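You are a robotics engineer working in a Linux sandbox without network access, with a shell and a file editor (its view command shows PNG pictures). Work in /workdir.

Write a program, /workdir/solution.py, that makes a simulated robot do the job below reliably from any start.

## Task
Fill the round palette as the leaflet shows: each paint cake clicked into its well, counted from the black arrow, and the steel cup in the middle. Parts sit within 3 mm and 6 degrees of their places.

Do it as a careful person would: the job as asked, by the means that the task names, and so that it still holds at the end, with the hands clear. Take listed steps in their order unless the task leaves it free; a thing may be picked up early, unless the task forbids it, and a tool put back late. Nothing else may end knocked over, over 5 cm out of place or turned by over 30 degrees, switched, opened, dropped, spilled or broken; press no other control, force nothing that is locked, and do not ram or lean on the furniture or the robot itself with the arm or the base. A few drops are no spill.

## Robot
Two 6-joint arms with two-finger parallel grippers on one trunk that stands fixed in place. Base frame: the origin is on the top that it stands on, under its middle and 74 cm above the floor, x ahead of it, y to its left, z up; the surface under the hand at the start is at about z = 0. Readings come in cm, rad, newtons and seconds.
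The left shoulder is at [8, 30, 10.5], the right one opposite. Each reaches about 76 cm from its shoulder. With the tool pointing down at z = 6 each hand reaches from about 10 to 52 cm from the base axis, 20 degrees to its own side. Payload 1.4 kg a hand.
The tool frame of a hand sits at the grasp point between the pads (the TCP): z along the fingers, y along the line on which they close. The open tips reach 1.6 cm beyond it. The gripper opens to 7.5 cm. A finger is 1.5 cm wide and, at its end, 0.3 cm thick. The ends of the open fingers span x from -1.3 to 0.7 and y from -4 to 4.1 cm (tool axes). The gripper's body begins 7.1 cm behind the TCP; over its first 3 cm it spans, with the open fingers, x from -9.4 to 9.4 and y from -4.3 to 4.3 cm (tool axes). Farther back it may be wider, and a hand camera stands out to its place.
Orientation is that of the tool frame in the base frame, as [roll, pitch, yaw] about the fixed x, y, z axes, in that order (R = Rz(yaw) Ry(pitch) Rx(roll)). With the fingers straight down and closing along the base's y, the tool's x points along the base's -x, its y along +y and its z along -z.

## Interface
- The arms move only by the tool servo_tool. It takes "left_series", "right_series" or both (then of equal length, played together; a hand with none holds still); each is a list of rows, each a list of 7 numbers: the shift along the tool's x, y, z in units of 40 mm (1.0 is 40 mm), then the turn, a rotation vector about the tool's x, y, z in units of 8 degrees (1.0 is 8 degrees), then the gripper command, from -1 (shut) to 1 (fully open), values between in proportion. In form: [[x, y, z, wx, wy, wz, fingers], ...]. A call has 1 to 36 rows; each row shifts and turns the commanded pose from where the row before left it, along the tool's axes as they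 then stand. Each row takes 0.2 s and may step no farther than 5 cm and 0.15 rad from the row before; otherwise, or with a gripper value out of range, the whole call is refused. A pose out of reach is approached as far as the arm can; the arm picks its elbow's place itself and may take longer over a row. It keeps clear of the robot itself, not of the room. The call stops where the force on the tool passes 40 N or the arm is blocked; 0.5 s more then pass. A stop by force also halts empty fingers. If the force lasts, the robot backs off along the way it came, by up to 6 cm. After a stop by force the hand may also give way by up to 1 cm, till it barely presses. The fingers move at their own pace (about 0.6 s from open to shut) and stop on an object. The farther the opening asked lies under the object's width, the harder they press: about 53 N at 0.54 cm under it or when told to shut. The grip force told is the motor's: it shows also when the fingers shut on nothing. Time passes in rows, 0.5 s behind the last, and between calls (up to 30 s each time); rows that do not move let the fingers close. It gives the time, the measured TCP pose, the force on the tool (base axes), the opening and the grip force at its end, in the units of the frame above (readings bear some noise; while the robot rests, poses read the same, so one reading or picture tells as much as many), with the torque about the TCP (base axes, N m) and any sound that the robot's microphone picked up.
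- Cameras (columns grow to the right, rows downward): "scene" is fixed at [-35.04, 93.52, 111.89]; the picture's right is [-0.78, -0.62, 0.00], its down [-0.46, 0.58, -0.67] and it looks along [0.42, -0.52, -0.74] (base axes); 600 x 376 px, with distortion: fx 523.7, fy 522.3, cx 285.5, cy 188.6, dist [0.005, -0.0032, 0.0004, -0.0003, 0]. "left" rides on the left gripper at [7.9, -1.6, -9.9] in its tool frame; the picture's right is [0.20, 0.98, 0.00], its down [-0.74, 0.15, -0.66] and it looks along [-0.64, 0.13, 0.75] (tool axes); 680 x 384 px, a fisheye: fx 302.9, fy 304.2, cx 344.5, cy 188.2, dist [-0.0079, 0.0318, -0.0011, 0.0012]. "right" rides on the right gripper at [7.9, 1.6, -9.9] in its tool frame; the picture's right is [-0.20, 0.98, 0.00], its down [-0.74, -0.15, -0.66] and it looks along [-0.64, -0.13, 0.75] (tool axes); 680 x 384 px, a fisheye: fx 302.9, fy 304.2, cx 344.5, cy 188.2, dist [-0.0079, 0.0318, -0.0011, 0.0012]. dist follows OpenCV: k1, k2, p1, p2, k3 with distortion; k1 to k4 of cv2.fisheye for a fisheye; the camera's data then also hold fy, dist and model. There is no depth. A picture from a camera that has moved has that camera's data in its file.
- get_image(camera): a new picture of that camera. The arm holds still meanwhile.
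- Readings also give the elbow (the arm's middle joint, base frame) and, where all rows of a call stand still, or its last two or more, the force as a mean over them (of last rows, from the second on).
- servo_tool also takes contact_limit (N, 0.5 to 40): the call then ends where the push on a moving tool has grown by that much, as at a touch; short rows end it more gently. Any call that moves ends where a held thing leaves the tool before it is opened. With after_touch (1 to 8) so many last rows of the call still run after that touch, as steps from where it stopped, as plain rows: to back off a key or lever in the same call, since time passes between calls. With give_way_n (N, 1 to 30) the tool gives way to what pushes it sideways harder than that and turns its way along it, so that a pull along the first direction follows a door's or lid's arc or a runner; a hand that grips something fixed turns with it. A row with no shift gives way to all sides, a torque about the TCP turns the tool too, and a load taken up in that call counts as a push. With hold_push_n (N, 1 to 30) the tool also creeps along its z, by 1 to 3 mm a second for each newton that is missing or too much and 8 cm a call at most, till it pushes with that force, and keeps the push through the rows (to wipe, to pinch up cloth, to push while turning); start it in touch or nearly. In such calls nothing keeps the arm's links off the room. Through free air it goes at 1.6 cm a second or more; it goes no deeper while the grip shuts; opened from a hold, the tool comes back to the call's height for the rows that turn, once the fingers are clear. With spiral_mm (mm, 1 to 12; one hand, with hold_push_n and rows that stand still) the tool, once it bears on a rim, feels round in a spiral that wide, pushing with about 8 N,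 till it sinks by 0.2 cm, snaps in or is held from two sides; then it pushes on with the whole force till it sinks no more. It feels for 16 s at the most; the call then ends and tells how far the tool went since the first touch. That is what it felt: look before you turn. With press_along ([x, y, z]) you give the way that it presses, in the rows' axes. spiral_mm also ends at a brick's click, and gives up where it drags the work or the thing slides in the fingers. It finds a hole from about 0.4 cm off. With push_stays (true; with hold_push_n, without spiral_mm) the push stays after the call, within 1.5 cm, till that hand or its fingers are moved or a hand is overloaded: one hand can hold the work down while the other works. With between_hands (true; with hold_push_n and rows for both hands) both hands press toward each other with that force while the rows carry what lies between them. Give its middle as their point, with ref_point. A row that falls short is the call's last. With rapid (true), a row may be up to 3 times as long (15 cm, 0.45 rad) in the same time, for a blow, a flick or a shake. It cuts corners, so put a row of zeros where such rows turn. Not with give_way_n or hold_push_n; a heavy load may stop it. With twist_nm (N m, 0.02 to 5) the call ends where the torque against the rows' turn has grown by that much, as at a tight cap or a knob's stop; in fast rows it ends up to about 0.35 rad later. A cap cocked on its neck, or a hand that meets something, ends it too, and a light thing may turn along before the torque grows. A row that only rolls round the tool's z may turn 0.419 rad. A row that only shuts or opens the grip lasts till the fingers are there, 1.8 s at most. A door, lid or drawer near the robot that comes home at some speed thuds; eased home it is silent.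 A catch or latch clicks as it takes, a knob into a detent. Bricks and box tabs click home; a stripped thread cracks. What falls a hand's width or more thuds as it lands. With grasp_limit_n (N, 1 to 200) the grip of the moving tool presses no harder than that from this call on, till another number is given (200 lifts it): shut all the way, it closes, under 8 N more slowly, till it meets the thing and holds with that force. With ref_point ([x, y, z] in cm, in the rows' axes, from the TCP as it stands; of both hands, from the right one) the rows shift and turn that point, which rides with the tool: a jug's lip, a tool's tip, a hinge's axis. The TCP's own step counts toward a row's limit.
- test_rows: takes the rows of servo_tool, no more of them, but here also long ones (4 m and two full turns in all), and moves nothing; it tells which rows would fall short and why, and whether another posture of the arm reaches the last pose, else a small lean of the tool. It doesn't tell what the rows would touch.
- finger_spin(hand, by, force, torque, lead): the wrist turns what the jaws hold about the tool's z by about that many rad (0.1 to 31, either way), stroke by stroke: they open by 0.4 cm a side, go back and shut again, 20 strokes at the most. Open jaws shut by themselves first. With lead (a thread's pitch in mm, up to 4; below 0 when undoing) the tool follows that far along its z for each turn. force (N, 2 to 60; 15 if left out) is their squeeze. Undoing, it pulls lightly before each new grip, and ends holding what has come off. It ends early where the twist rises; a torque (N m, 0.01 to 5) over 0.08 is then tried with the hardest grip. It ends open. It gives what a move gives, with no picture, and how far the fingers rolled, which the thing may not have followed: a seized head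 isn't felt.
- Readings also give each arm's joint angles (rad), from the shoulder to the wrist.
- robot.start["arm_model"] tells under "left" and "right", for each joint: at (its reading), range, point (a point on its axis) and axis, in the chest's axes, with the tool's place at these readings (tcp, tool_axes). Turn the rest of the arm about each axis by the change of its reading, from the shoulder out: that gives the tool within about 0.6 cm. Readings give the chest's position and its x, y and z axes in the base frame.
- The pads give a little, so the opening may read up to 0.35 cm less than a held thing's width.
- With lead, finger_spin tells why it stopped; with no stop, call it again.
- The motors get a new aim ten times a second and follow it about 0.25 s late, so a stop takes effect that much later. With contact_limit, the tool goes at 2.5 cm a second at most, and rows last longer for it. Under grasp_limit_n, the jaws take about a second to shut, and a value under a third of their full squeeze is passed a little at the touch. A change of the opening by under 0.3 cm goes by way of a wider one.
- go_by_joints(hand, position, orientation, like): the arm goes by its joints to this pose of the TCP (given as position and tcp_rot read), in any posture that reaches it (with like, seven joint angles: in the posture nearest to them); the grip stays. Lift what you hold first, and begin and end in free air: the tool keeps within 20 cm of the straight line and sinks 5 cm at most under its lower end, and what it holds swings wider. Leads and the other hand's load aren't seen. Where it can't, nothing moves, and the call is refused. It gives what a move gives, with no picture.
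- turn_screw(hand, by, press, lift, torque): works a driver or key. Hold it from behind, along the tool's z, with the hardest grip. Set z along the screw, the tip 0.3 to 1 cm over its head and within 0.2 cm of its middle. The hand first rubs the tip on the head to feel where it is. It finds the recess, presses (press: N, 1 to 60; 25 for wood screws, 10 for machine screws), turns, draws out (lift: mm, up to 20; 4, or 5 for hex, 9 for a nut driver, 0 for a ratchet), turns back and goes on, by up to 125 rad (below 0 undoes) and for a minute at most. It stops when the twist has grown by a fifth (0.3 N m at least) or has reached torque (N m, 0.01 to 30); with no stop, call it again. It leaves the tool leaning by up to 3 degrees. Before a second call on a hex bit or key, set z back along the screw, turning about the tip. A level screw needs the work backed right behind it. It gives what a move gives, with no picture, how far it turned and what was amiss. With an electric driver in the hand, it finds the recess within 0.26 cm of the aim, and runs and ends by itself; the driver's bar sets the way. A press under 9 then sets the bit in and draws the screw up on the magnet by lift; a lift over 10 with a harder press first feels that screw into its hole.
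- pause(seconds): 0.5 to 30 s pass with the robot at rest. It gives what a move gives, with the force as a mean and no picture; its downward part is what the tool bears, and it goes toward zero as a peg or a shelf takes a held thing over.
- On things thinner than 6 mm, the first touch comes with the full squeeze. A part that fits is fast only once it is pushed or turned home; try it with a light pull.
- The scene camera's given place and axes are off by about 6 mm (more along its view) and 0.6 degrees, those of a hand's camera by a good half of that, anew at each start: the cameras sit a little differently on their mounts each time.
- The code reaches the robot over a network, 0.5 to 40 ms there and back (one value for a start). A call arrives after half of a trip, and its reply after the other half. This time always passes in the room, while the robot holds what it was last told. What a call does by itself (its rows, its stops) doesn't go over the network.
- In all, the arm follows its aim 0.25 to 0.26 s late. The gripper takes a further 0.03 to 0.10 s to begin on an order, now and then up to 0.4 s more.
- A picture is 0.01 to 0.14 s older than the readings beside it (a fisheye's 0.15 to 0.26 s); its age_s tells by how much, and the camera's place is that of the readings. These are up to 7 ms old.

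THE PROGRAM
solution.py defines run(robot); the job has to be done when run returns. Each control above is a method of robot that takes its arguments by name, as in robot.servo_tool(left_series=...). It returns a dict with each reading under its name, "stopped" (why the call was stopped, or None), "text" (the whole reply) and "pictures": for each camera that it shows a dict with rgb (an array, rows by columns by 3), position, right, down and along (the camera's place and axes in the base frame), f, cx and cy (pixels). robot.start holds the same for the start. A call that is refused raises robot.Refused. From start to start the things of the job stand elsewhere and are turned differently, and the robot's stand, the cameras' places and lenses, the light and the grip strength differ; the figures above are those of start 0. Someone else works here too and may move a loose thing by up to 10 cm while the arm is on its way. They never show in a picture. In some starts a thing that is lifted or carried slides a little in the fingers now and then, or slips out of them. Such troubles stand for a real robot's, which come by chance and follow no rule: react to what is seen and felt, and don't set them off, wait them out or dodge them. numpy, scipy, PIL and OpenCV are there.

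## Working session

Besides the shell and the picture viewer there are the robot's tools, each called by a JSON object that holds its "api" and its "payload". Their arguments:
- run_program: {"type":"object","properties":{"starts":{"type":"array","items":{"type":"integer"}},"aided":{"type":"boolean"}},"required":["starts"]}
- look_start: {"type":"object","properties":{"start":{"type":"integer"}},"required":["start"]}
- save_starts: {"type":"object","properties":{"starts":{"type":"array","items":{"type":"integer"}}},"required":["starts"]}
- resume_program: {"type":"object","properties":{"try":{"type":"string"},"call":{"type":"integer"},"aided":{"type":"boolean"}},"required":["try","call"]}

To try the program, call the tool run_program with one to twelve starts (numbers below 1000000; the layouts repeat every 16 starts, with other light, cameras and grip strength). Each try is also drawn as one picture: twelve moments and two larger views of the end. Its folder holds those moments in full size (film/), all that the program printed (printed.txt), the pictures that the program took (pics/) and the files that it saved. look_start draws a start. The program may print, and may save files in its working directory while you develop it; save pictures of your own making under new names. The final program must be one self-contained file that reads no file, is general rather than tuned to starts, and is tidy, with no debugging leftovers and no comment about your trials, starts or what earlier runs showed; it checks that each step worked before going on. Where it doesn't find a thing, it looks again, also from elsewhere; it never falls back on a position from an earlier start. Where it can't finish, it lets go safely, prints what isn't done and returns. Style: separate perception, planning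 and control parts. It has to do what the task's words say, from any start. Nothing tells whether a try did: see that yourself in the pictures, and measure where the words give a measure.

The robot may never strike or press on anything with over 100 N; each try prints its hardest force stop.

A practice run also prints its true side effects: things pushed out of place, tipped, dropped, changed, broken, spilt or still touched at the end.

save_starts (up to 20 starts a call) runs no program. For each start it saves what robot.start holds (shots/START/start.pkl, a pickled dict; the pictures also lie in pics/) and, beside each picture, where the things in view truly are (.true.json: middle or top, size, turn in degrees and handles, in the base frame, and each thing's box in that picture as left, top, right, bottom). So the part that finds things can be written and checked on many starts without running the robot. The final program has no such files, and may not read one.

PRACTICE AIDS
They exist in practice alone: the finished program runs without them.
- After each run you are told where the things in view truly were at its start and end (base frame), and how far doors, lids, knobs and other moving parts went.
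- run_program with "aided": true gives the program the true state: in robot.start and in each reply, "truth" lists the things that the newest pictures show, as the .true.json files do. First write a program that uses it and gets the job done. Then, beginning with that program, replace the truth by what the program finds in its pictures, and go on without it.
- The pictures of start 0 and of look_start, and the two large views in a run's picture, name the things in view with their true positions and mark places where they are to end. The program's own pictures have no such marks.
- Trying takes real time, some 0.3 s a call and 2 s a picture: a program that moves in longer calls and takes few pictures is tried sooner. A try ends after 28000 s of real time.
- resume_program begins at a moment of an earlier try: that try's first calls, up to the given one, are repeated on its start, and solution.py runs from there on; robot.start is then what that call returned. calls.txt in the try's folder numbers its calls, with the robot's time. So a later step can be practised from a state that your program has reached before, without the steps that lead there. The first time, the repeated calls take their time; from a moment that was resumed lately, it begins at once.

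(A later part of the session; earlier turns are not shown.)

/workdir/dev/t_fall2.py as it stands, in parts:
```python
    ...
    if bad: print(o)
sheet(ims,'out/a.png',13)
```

View /workdir/runs/022_start208/film.png

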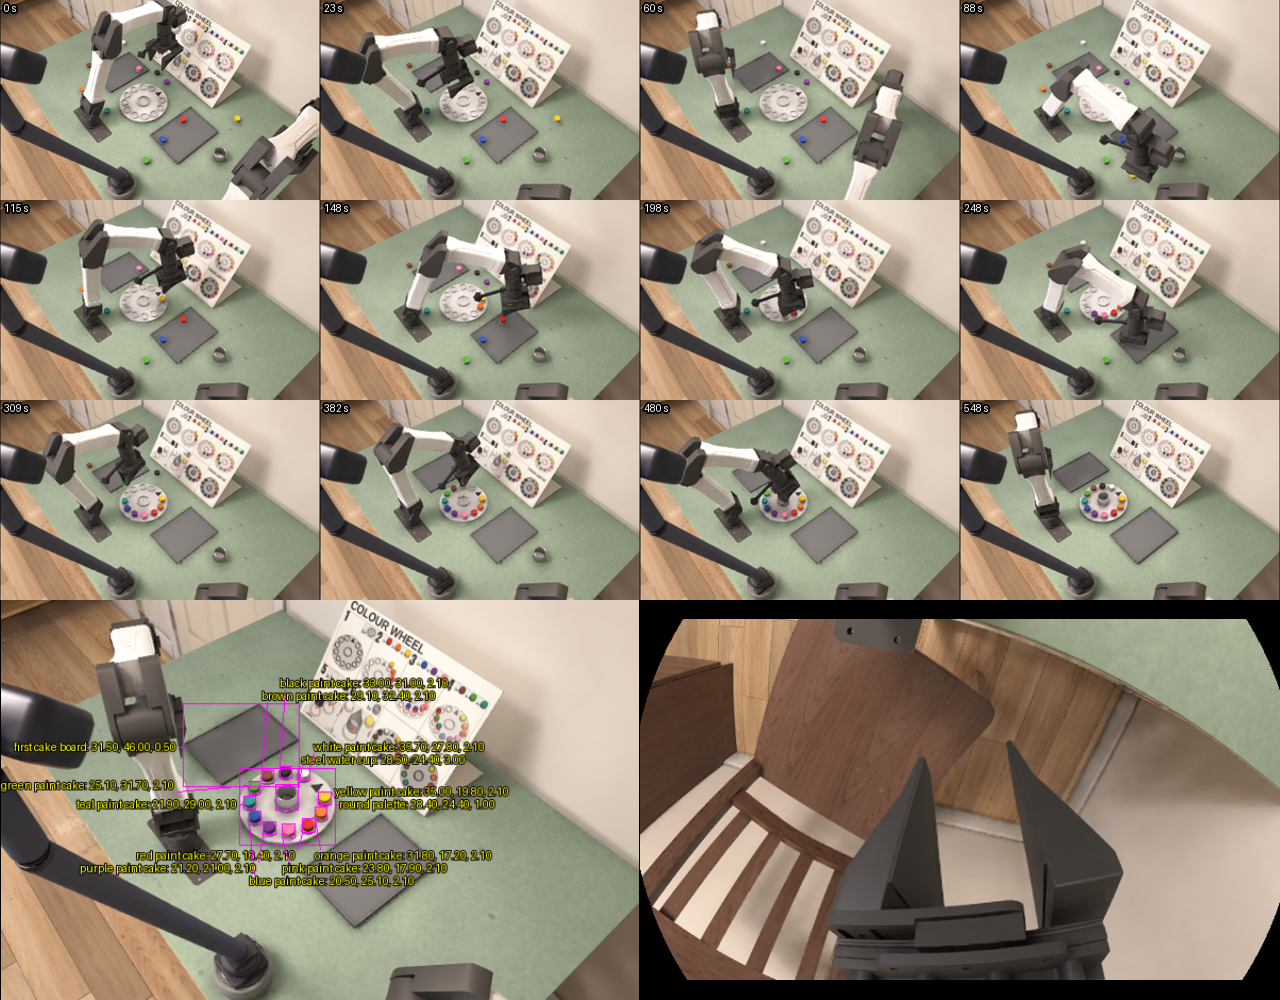

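```bash
cd /workdir && ls runs/022_start208/pics | grep png | tail -32; ls runs/022_start207/pics | grep png | tail -18; cat src/h_ctrl.py
```

```text
350_left.png
353_left.png
356_left.png
363_left.png
366_left.png
375_left.png
379_left.png
382_left.png
385_left.png
392_left.png
395_left.png
397_left.png
403_left.png
405_scene.png
407_left.png
410_left.png
413_left.png
417_left.png
421_left.png
424_left.png
430_left.png
432_scene.png
434_left.png
445_left.png
448_left.png
455_left.png
458_left.png
463_left.png
466_left.png
468_left.png
472_right.png
475_left.png
292_left.png
295_left.png
298_left.png
304_left.png
307_left.png
316_left.png
320_right.png
323_right.png
327_right.png
333_right.png
336_right.png
345_right.png
349_right.png
352_right.png
357_right.png
360_right.png
364_left.png
367_right.png
# ======================================================================
# Control
# ======================================================================

MOST_ROWS = 36
ARM_STIFFNESS = 50.0  # N/cm, at most
ROUNDS = 2
STEPS_PER_PART = 18
SURVEYS_PER_PART = 3
TRIES_PER_GRIP = 3
TRIES_PER_STAND = 3


class Setback(Exception):
    """A step did not work; it may be tried again."""


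class Blocked(Setback):
    """A hand did not get to where it was sent."""


class Arms:
    """Moves the hands by their true poses, and keeps what the robot last told."""

    def __init__(self, robot):
        self.robot, self.reply = robot, robot.start
        self.asked_openings = dict.fromkeys(MIRROR, FULL_OPENING)
        self.sounds = []
        self.first_shots = {camera: self.shot(camera, picture) for camera, picture in robot.start["pictures"].items()}
        self.calibration = calibration_from(self.first_shots)

    def reading(self, side):
        axes = Rotation.from_euler("xyz", self.reply[f"{side}_tcp_rot"]).as_matrix()
        return make_pose(self.reply[f"{side}_position"], axes)

    def tool(self, side):
        return self.calibration.true_tool(side, self.reading(side))

    def opening(self, side):
        return self.reply[f"{side}_grip_width"]

    def shot(self, camera, picture):
        readings = {side: self.reading(side) for side in MIRROR}
        return Shot(camera, picture, readings, {side: self.opening(side) for side in MIRROR})

    def shoot(self, camera):
        reply = self.robot.get_image(camera=camera)
        self.listen(reply)
        return self.shot(camera, reply["pictures"][camera])

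    def listen(self, reply):
        for line in reply["text"].splitlines():
            if line.startswith("heard"):
                self.sounds += re.findall(r"snap|pop", line)

    def rows(self, side, path, count):
        """Rows that lead along a path of true poses and then stand still, so many in all."""
        poses = [self.reading(side)] + [self.calibration.reading_for(side, pose) for pose in path]
        rows = np.zeros((count, 7))
        for row, start, end in zip(rows, poses, poses[1:]):
            step = invert(start) @ end
            row[:6] = np.r_[step[:3, 3] / 4, np.degrees(to_rotvec(step[:3, :3])) / 8]
        rows[:, 6] = 2 * self.asked_openings[side] / FULL_OPENING - 1
        return rows.tolist()

    def can_follow(self, side, path):
        path = path[::-1][::len(path) // MOST_ROWS + 1][::-1]
        reply = self.robot.test_rows(**{f"{side}_series": self.rows(side, path, len(path))})
        return "every row is in reach" in reply["text"]

    def follow(self, paths, rest=2, **options):
        """Move one hand or both along their paths, then rest for some rows so that a picture is up to date."""
        count = max(map(len, paths.values())) + rest
        series = {f"{side}_series": self.rows(side, path, count) for side, path in paths.items()}
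        for first in range(0, count, MOST_ROWS):
            portion = {key: rows[first:first + MOST_ROWS] for key, rows in series.items()}
            try:
                self.reply = self.robot.servo_tool(**portion, **options)
            except self.robot.Refused as refusal:
                raise Setback(f"a move was refused ({refusal})") from refusal
            self.listen(self.reply)
            if self.reply["stopped"]:
                raise Blocked(f"a move was stopped ({self.reply['stopped']})")

    def move(self, side, poses, step, rest=2, **options):
        self.follow({side: glide(side, [self.tool(side), *poses], step)}, rest, **options)

    def settle(self, side, goal, point, tolerance, rest=1):
        """Make up for the soft joints, till a point of the tool is where it would be at the goal."""
        for _ in range(4):
            if self.reply[f"{side}_ft_force"][2] > 15:
                raise Setback("the hand bears on something")
            miss = transform(goal, point) - transform(self.tool(side), point)
            if np.linalg.norm(miss / tolerance) < 1:
                return
            self.move(side, [shifted(self.tool(side), 0.8 * miss)], 1.0, rest)
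        if np.linalg.norm(transform(goal, point) - transform(self.tool(side), point)) > 0.6:
            raise Blocked("the hand does not get to its place")

    def set_opening(self, side, opening, rise=0.0):
        self.asked_openings[side] = opening
        self.move(side, [shifted(self.tool(side), rise * UP)], 0.2, rest=3)

    def push_down(self, side, force, seconds):
        """Push straight down for a while, then ease off most of the force."""
        down = -UP @ self.tool(side)[:3, :3]
        self.follow({side: []}, rest=round(seconds / 0.2), hold_push_n=force, press_along=down.tolist())
        self.move(side, [shifted(self.tool(side), force / ARM_STIFFNESS * UP)], 1.0)


class Job:
    def __init__(self, robot):
        self.arms = Arms(robot)
        self.scene = Scene(self.arms.calibration)
        self.load = None
        self.way_out = None  # the stand at which a hand is down among the things
        self.tried_stands = []  # for the part that is being worked on
        self.clicked = set()
        self.surveys = 0

    # Getting about

    def route(self, side, goal, name):
        grip = self.load.pose if self.load and self.load.side == side else None
        opening = self.arms.opening(side) if grip is not None else self.arms.asked_openings[side]
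        return Planner(self.scene, name).route(side, self.arms.tool(side), goal, opening, grip)

    def travel(self, side, goal):
        if pose_distance(goal, self.arms.tool(side)) > 2.5:
            path = self.route(side, goal, self.load and self.load.name)
            if path is None:
                raise Setback("there is no free way for the arm")
            self.arms.follow({side: path})

    def park_all_but(self, side):
        for other in MIRROR:
            if other != side:
                self.travel(other, arm_pose(other, *PARKED))

    def go_above(self, name, stands, opening):
        """Go to the hover of the first stand that is within reach and not tried too often. Gives it, or None."""
        fresh = (stand for stand in stands if sum(map(stand.is_like, self.tried_stands)) < TRIES_PER_STAND)
        for stand in itertools.islice(fresh, 25):
            self.park_all_but(stand.side)
            self.arms.asked_openings[stand.side] = opening
            path = self.route(stand.side, stand.hover, name)
            if path and self.arms.can_follow(stand.side, path + [stand.pose]):
                self.tried_stands.append(stand)
                self.arms.follow({stand.side: path})
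                return stand
        return None

    def go_down(self, stand, goal, height):
        """Go from a stand's hover to that height above a goal near its pose."""
        self.way_out = stand
        if not self.arms.can_follow(stand.side, [goal]):
            raise Blocked("the hand cannot go down there")
        self.arms.move(stand.side, [shifted(goal, 2.5 * UP), shifted(goal, height * UP)], 1.0)

    def go_up(self):
        stand, self.way_out = self.way_out, None
        if stand:
            tool = self.arms.tool(stand.side)
            rise = np.clip(stand.hover[2, 3] - tool[2, 3], 0, 2.5)
            self.arms.move(stand.side, [shifted(tool, rise * UP), stand.hover], 1.2)

    # Looking

    def inspect_palette(self, side, turn):
        self.park_all_but(side)
        self.travel(side, overlook(side, self.scene.palette[:3, 3], 6, 13 - 6 * abs(turn), 0.12, turn))
        shot = self.arms.shoot(side)
        return shot, self.scene.see_palette(shot, self.load)

    def survey(self):
        """Look over the whole table with all cameras, from other places each time."""
        shots = [self.arms.shoot("scene")] if self.surveys else list(self.arms.first_shots.values())
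        if self.surveys:
            self.park_all_but(None)
        sweep = SWEEPS[self.surveys % len(SWEEPS)]
        self.surveys += 1
        self.arms.asked_openings = dict.fromkeys(MIRROR, FULL_OPENING)
        for pose in sweep:
            self.arms.follow({side: glide(side, [self.arms.tool(side), arm_pose(side, *pose)], 3.5) for side in MIRROR})
            shots += [self.arms.shoot(side) for side in MIRROR]
        shots.append(self.arms.shoot("scene"))
        for shot in shots:
            self.scene.see_palette(shot)
        if not self.scene.palette_found:
            raise Setback("the palette was not seen")
        shots += [self.inspect_palette(side, turn)[0] for side in MIRROR for turn in (0, 0.5 * MIRROR[side])]
        self.scene.take_stock(shots)

    def look_around(self, name):
        """Look from several sides for a part that has fallen, and follow it if it lies farther off. Gives its pose."""
        for _ in range(3):
            place, shots = self.scene.place(name), []
            side = min(MIRROR, key=lambda side: abs(flat_distance(place, ARM_BASE[side]) - MIDDLE_REACH))
            self.park_all_but(side)
            self.arms.asked_openings[side] = FULL_OPENING
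            for view in ROUND_VIEWS:
                with contextlib.suppress(Setback):
                    self.travel(side, overlook(side, place, *view))
                    shots.append(self.arms.shoot(side))
                    self.scene.see_palette(shots[-1])
            self.scene.forget(name, place, np.inf)
            pose = self.scene.see_fallen(shots, name, place[:2] + [[-20], [20]])
            if pose is None:
                raise Setback("it does not show near where it fell")
            if flat_distance(pose[:3, 3], place) < 6:
                break
        return pose

    def look_at_seat(self, side, name):
        """The pose of a part's seat as the hand's camera shows it, or None if the hand had to look from elsewhere."""
        shot = self.arms.shoot(side)
        if self.load:
            self.check_load()
            if not self.scene.see_load(shot, self.load):
                raise Setback("it does not show properly between the fingers")
        palette = self.scene.see_palette(shot, self.load)
        if palette is not None and self.scene.arrow_found:
            return palette @ make_pose(seat_of(name))
        self.go_up()
        self.scene.see_palette(self.arms.shoot("scene"))
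        for turn in (0, 0.5, -0.5):
            self.inspect_palette(side, turn)
            if self.scene.arrow_found:
                break
        return None

    # Handling

    def holds(self, side, name):
        return -0.5 < self.arms.opening(side) - 2 * radius_of(name) < 0.2

    def check_load(self):
        if not self.holds(self.load.side, self.load.name):
            raise Setback("it is not between the fingers")

    def approach(self, name):
        """Go above a loose part, and plan anew if it lies off its place. Gives a stand aimed at it, and its pose."""
        fallen = name in self.scene.fallen
        for tolerance in (1.5, 1.5) if fallen else (0.6, 1.5, 1.5):
            expected = self.look_around(name) if fallen else make_pose(self.scene.place(name))
            stand = self.go_above(name, Planner(self.scene, name).pick_stands(expected), opening_for(name))
            if stand is None:
                self.scene.forget(name, expected[:3, 3], 4)
                raise Setback("no hand can bring it to its well")
            shot = self.arms.shoot(stand.side)
            if fallen:
                part = self.scene.see_closely(shot, name, expected, 1.0)
            else:
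                part = self.scene.see_from_above(shot, name, expected[:3, 3])
            if part is None:
                self.scene.forget(name, expected[:3, 3], 5)
                raise Setback("it is not where it was seen")
            stand.pose = carried_along(stand.pose, expected, part)
            shift, tilt = flat_distance(part[:3, 3], expected[:3, 3]), angle_between(part[:3, 2], expected[:3, 2])
            if shift < tolerance and tilt < 0.25:
                return stand, part
        raise Setback("it does not stay in its place")

    def pick(self, name):
        stand, part = self.approach(name)
        side = stand.side
        if self.scene.is_at_seat(name, part) and (name in self.clicked or self.shows_seated(side, name)):
            self.scene.seated.add(name)
            return
        self.clicked.discard(name)
        self.go_down(stand, stand.pose, 0.7)
        closer = self.scene.see_closely(self.arms.shoot(side), name, part)
        if closer is None:
            raise Setback("it does not show under the hand as expected")
        goal = carried_along(stand.pose, part, closer)
        self.arms.move(side, [goal], 0.4, rest=1)
        self.arms.settle(side, goal, stand.grip[:3, 3], [0.2, 0.2, 0.12])
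        held = invert(self.arms.tool(side)) @ closer
        held = upright_in_tool(held[:3, 3] * [1, 0, 1], 0, lean_of(held))  # the fingers centre it
        self.load = Load(name, side, held, TRIES_PER_GRIP if is_upright(part) else 0)
        self.arms.set_opening(side, 0)
        self.check_load()
        self.go_up()

    def line_up(self, name, stand, height):
        """Bring the load or the shut fingers from the hover to that height above the seat. Tells whether it worked."""
        side = stand.side

        def aim(seat):
            grip, axes = self.load.pose if self.load else stand.grip, self.arms.tool(side)[:3, :3]
            axes = turn_onto(axes @ grip[:3, 2], seat[:3, 2]) @ axes
            return make_pose(seat[:3, 3] - axes @ grip[:3, 3], axes), grip[:3, 3]

        seat = self.look_at_seat(side, name)
        if seat is None or flat_distance(seat[:3, 3], (stand.pose @ stand.grip)[:3, 3]) > 1.5:
            return False
        self.go_down(stand, aim(seat)[0], height + 0.2)
        for _ in range(3):
            seat = self.look_at_seat(side, name)
            if seat is None:
                return False
            goal, point = aim(seat)
            miss = flat_distance(transform(self.arms.tool(side), point), seat[:3, 3])
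            if miss > 1.2:
                raise Setback("its well is not under the hand")
            goal = shifted(goal, height * UP)
            self.arms.move(side, [goal], 0.5, rest=1)
            self.arms.settle(side, goal, point, [0.07, 0.07, 0.3], rest=2)
            if miss < 0.35:
                return True
        raise Setback("the hand did not come to rest above the well")

    def push_home(self, side, name, force):
        """Push down on a part and listen for its click."""
        self.arms.sounds.clear()
        self.arms.push_down(side, force, 2.0)
        self.note_click(name)

    def note_click(self, name):
        if self.arms.sounds:
            self.clicked = self.clicked | {name} if self.arms.sounds[-1] == "snap" else self.clicked - {name}

    def let_go(self):
        load, self.load = self.load, None
        self.scene.put(load.name, self.arms.tool(load.side) @ load.pose)
        self.arms.set_opening(load.side, release_opening(load.name), rise=0.3)
        self.go_up()

    def insert(self):
        """Put the load into its well, or down for another grip if this one does not reach the well."""
        name, side = self.load.name, self.load.side
        self.load.tries_left -= 1
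        stand = self.go_above(name, Planner(self.scene, name).insert_stands(side, self.load.pose), 0)
        if stand is None:
            self.set_down()
        elif self.line_up(name, stand, ring_of(name)[2] - PLATE_TOP + 0.3):
            self.push_home(side, name, 4 if name == CUP else 12)
            if name not in self.clicked:
                seat = self.look_at_seat(side, name)
                if seat is None or (invert(seat) @ self.arms.tool(side) @ self.load.pose)[2, 3] > 0.4:
                    raise Setback("it did not enter its well")
            self.scene.seated.add(name)
            self.let_go()
            self.note_click(name)
            self.check_seated(side, name)

    def shows_seated(self, side, name):
        """Whether the hand's camera shows a part in its well; None if it does not show the palette."""
        shot = self.arms.shoot(side)
        palette = self.scene.see_palette(shot)
        return None if palette is None else bool(self.scene.see_seated(shot, name, palette))

    def check_seated(self, side, name):
        if self.shows_seated(side, name) is False:
            self.unseat(name)
            raise Setback("it does not lie in its well")

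    def unseat(self, name):
        self.scene.seated.discard(name)
        self.scene.remember(name, self.scene.seat(name))

    def press(self, name):
        """Click a cake that lies loose in its well, with the tips of the shut fingers."""
        stand = self.go_above(name, Planner(self.scene, name).press_stands(), 0)
        if stand is None:
            raise Setback("no hand can press it")
        if self.line_up(name, stand, 0.6):
            for force in (12, 24):
                if name not in self.clicked:
                    self.push_home(stand.side, name, force)
            self.go_up()
            self.arms.set_opening(stand.side, opening_for(name))
            self.check_seated(stand.side, name)
            if name not in self.clicked:
                raise Setback("it did not click")

    def set_down(self):
        name, side = self.load.name, self.load.side
        stand = self.go_above(name, Planner(self.scene, name).relay_stands(side, self.load.pose), 0)
        if stand is None:
            raise Setback("there is no free spot to set it down")
        self.go_down(stand, stand.pose, 1.0)
        self.arms.push_down(side, 3, 2.0)
        self.let_go()

    def recover(self):
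        """After a setback: give up a load that is gone, and get the hand into free air."""
        if self.load and not self.holds(self.load.side, self.load.name):
            load, self.load = self.load, None
            self.scene.remember(load.name, (self.arms.tool(load.side) @ load.pose)[:3, 3] * [1, 1, 0])
            self.scene.fallen[load.name] = UP
            self.arms.set_opening(load.side, release_opening(load.name))
        self.go_up()

    # The whole job

    def is_done(self, name):
        return name in self.scene.seated and (name == CUP or name in self.clicked)

    def fit(self, name):
        """Work on one part, step by step, till it is in its place or there is no point in going on."""
        last_survey, self.tried_stands = self.surveys + SURVEYS_PER_PART, []
        for _ in range(STEPS_PER_PART):
            try:
                self.recover()
                if self.is_done(name):
                    break
                if self.load and self.load.tries_left > 0:
                    self.insert()
                elif self.load:
                    self.set_down()
                elif name in self.scene.seated:
                    self.press(name)
                elif self.scene.place(name) is not None:
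                    self.pick(name)
                elif self.surveys < last_survey:
                    if self.surveys == last_survey - 1:
                        self.scene.fallen.setdefault(name, UP)
                    self.survey()
            except Setback as setback:
                print(f"{name}: {setback}")
                if isinstance(setback, Blocked) and self.way_out:
                    self.tried_stands += [self.way_out] * TRIES_PER_STAND
        self.free_hands()

    def free_hands(self):
        for _ in range(3):
            with contextlib.suppress(Setback):
                self.recover()
                if self.load:
                    self.set_down()

    def check_all(self):
        """Look at the palette from several places, till each part that should be there has shown in its well."""
        unseen, looked = set(self.scene.seated), False
        for turn, side in itertools.product((0, 0.6, -0.6), MIRROR):
            if unseen:
                shot, palette = self.inspect_palette(side, turn)
                if palette is not None:
                    unseen, looked = {name for name in unseen if not self.scene.see_seated(shot, name, palette)}, True
        for name in unseen if looked else ():
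            print(f"{name}: it does not show in its well")
            self.unseat(name)

    def run(self):
        for _ in range(ROUNDS):
            for name in PARTS:
                self.fit(name)
            with contextlib.suppress(Setback):
                self.check_all()
            if all(map(self.is_done, PARTS)):
                break
        with contextlib.suppress(Setback):
            self.park_all_but(None)
        missing = [name for name in PARTS if not self.is_done(name)]
        print(f"Not done: {', '.join(missing)}." if missing else "The palette is filled.")


def run(robot):
    Job(robot).run()
```

```bash
cd /workdir && cat > /tmp/m.py <<'E'
import sys,cv2,numpy as np
d=sys.argv[1]; names=sys.argv[2:]
t=[]
for n in names:
    im=cv2.imread(f"{d}/pics/{n}.png")
    if im.shape[1]==680: im=im[30:310,170:550]
    im=cv2.resize(im,(475,350),interpolation=cv2.INTER_CUBIC)
    cv2.putText(im,n,(5,20),0,0.6,(0,255,255),2); t.append(im)
while len(t)%3: t.append(0*t[0])
cv2.imwrite("out/a.png",np.vstack([np.hstack(t[i:i+3]) for i in range(0,len(t),3)]))
E
python /tmp/m.py runs/022_start208 382_left 385_left 392_left 395_left 397_left 403_left 413_left 417_left 421_left 424_left 430_left 463_left
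```

```text
(no output)
```

View /workdir/out/a.png

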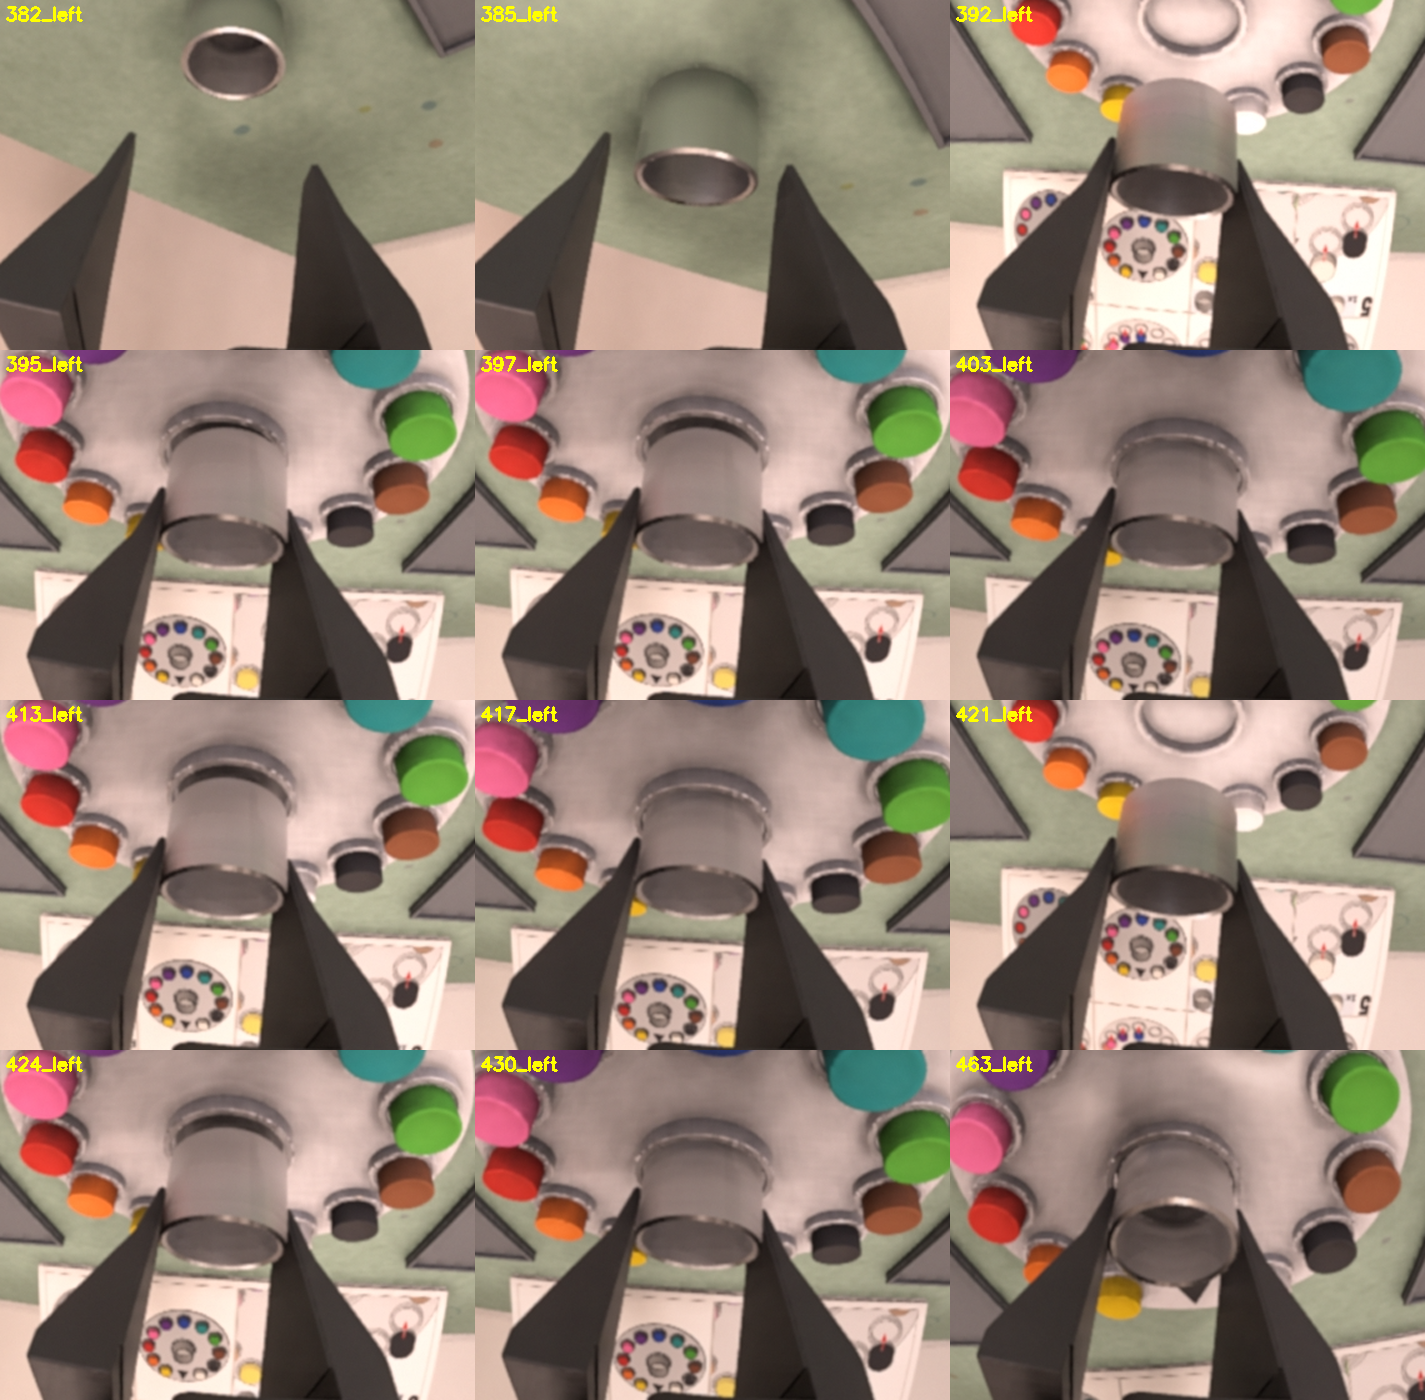

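```bash
cd /workdir && cat > dev/endcheck.py <<'E'
import sys, numpy as np
# each line: start, palette x y turn, cup x y, then x y of the cakes in the leaflet's order
for line in sys.stdin:
    v=np.array(line.split(),float); s,p,t,q=int(v[0]),v[1:3],np.radians(v[3]+90),v[4:].reshape(12,2)
    a=t-np.radians(30)*np.arange(12); want=p+np.r_[0,[8.0]*11][:,None]*np.c_[np.cos(a),np.sin(a)]
    e=10*np.linalg.norm(q-want,axis=1); print(s,"cup %.1f mm, worst cake %.1f mm"%(e[0],e[1:].max()))
E
python dev/endcheck.py <<'E'
200 28.8 3.1 175 28.9 3.1 24.2 -3.4 21.6 -0.3 20.9 3.8 22.3 7.7 25.5 10.4 29.5 11.1 33.4 9.6 36.1 6.5 36.8 2.4 35.4 -1.5 32.2 -4.2
201 31.3 8.0 -94 31.4 8.1 37.9 3.5 34.8 0.8 30.7 0.1 26.8 1.4 24.1 4.6 23.4 8.7 24.7 12.6 27.9 15.3 32.0 16.0 35.9 14.6 38.6 11.5
202 31.5 4.0 -90 31.6 4.0 38.4 0.0 35.5 -2.9 31.5 -4.0 27.5 -2.9 24.6 0.0 23.5 4.0 24.6 8.0 27.5 10.9 31.5 12.0 35.5 10.9 38.4 8.0
203 30.4 -0.7 -87 30.5 -0.6 37.6 -4.3 34.8 -7.4 30.8 -8.7 26.8 -7.8 23.7 -5.0 22.5 -1.0 23.3 3.0 26.1 6.1 30.1 7.3 34.1 6.5 37.2 3.7
204 31.5 -6.0 -90 31.5 -6.0 38.4 -10.0 35.5 -12.9 31.5 -14.0 27.5 -12.9 24.6 -10.0 23.5 -6.0 24.6 -2.0 27.5 0.9 31.5 2.0 35.5 0.9 38.4 -2.0
205 31.5 -11.0 -90 31.5 -11.0 38.4 -15.0 35.5 -17.9 31.5 -19.0 27.5 -17.9 24.6 -15.0 23.5 -11.0 24.6 -7.0 27.5 -4.1 31.5 -3.0 35.5 -4.1 38.4 -7.0
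206 30.5 -16.2 -96 30.5 -16.3 37.0 -20.9 33.8 -23.5 29.7 -24.2 25.9 -22.7 23.2 -19.5 22.6 -15.5 24.0 -11.6 27.2 -8.9 31.3 -8.3 35.2 -9.7 37.8 -12.9
207 31.5 14.0 -90 31.5 14.1 38.4 10.0 35.5 7.1 31.5 6.0 27.5 7.1 24.6 10.0 23.5 14.0 24.6 18.0 27.5 20.9 31.5 22.0 35.5 20.9 38.4 18.0
208 28.4 24.4 -95 28.5 24.4 35.0 19.8 31.8 17.2 27.7 16.4 23.8 17.9 21.2 21.0 20.5 25.1 21.9 29.0 25.1 31.7 29.1 32.4 33.0 31.0 35.7 27.8
209 34.2 -16.9 -93 34.2 -17.0 40.9 -21.3 37.8 -24.0 33.8 -24.9 29.9 -23.6 27.1 -20.5 26.2 -16.5 27.5 -12.5 30.6 -9.8 34.6 -8.9 38.6 -10.2 41.3 -13.3
210 31.2 -6.6 -88 31.2 -6.6 38.3 -10.3 35.5 -13.4 31.5 -14.6 27.5 -13.6 24.4 -10.8 23.2 -6.8 24.2 -2.8 27.0 0.2 31.0 1.4 35.0 0.5 38.0 -2.4
211 35.4 -2.1 -86 35.4 -2.1 42.6 -5.6 39.8 -8.7 35.9 -10.1 31.8 -9.2 28.7 -6.5 27.4 -2.6 28.2 1.5 31.0 4.6 34.9 5.9 39.0 5.1 42.1 2.3
E
```

```text
200 cup 1.0 mm, worst cake 0.9 mm
201 cup 1.4 mm, worst cake 1.6 mm
202 cup 1.0 mm, worst cake 0.3 mm
203 cup 1.4 mm, worst cake 1.5 mm
204 cup 0.0 mm, worst cake 0.3 mm
205 cup 0.0 mm, worst cake 0.3 mm
206 cup 1.0 mm, worst cake 1.5 mm
207 cup 1.0 mm, worst cake 0.3 mm
208 cup 1.0 mm, worst cake 0.9 mm
209 cup 1.0 mm, worst cake 0.6 mm
210 cup 0.0 mm, worst cake 0.8 mm
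211 cup 0.0 mm, worst cake 1.3 mm
```

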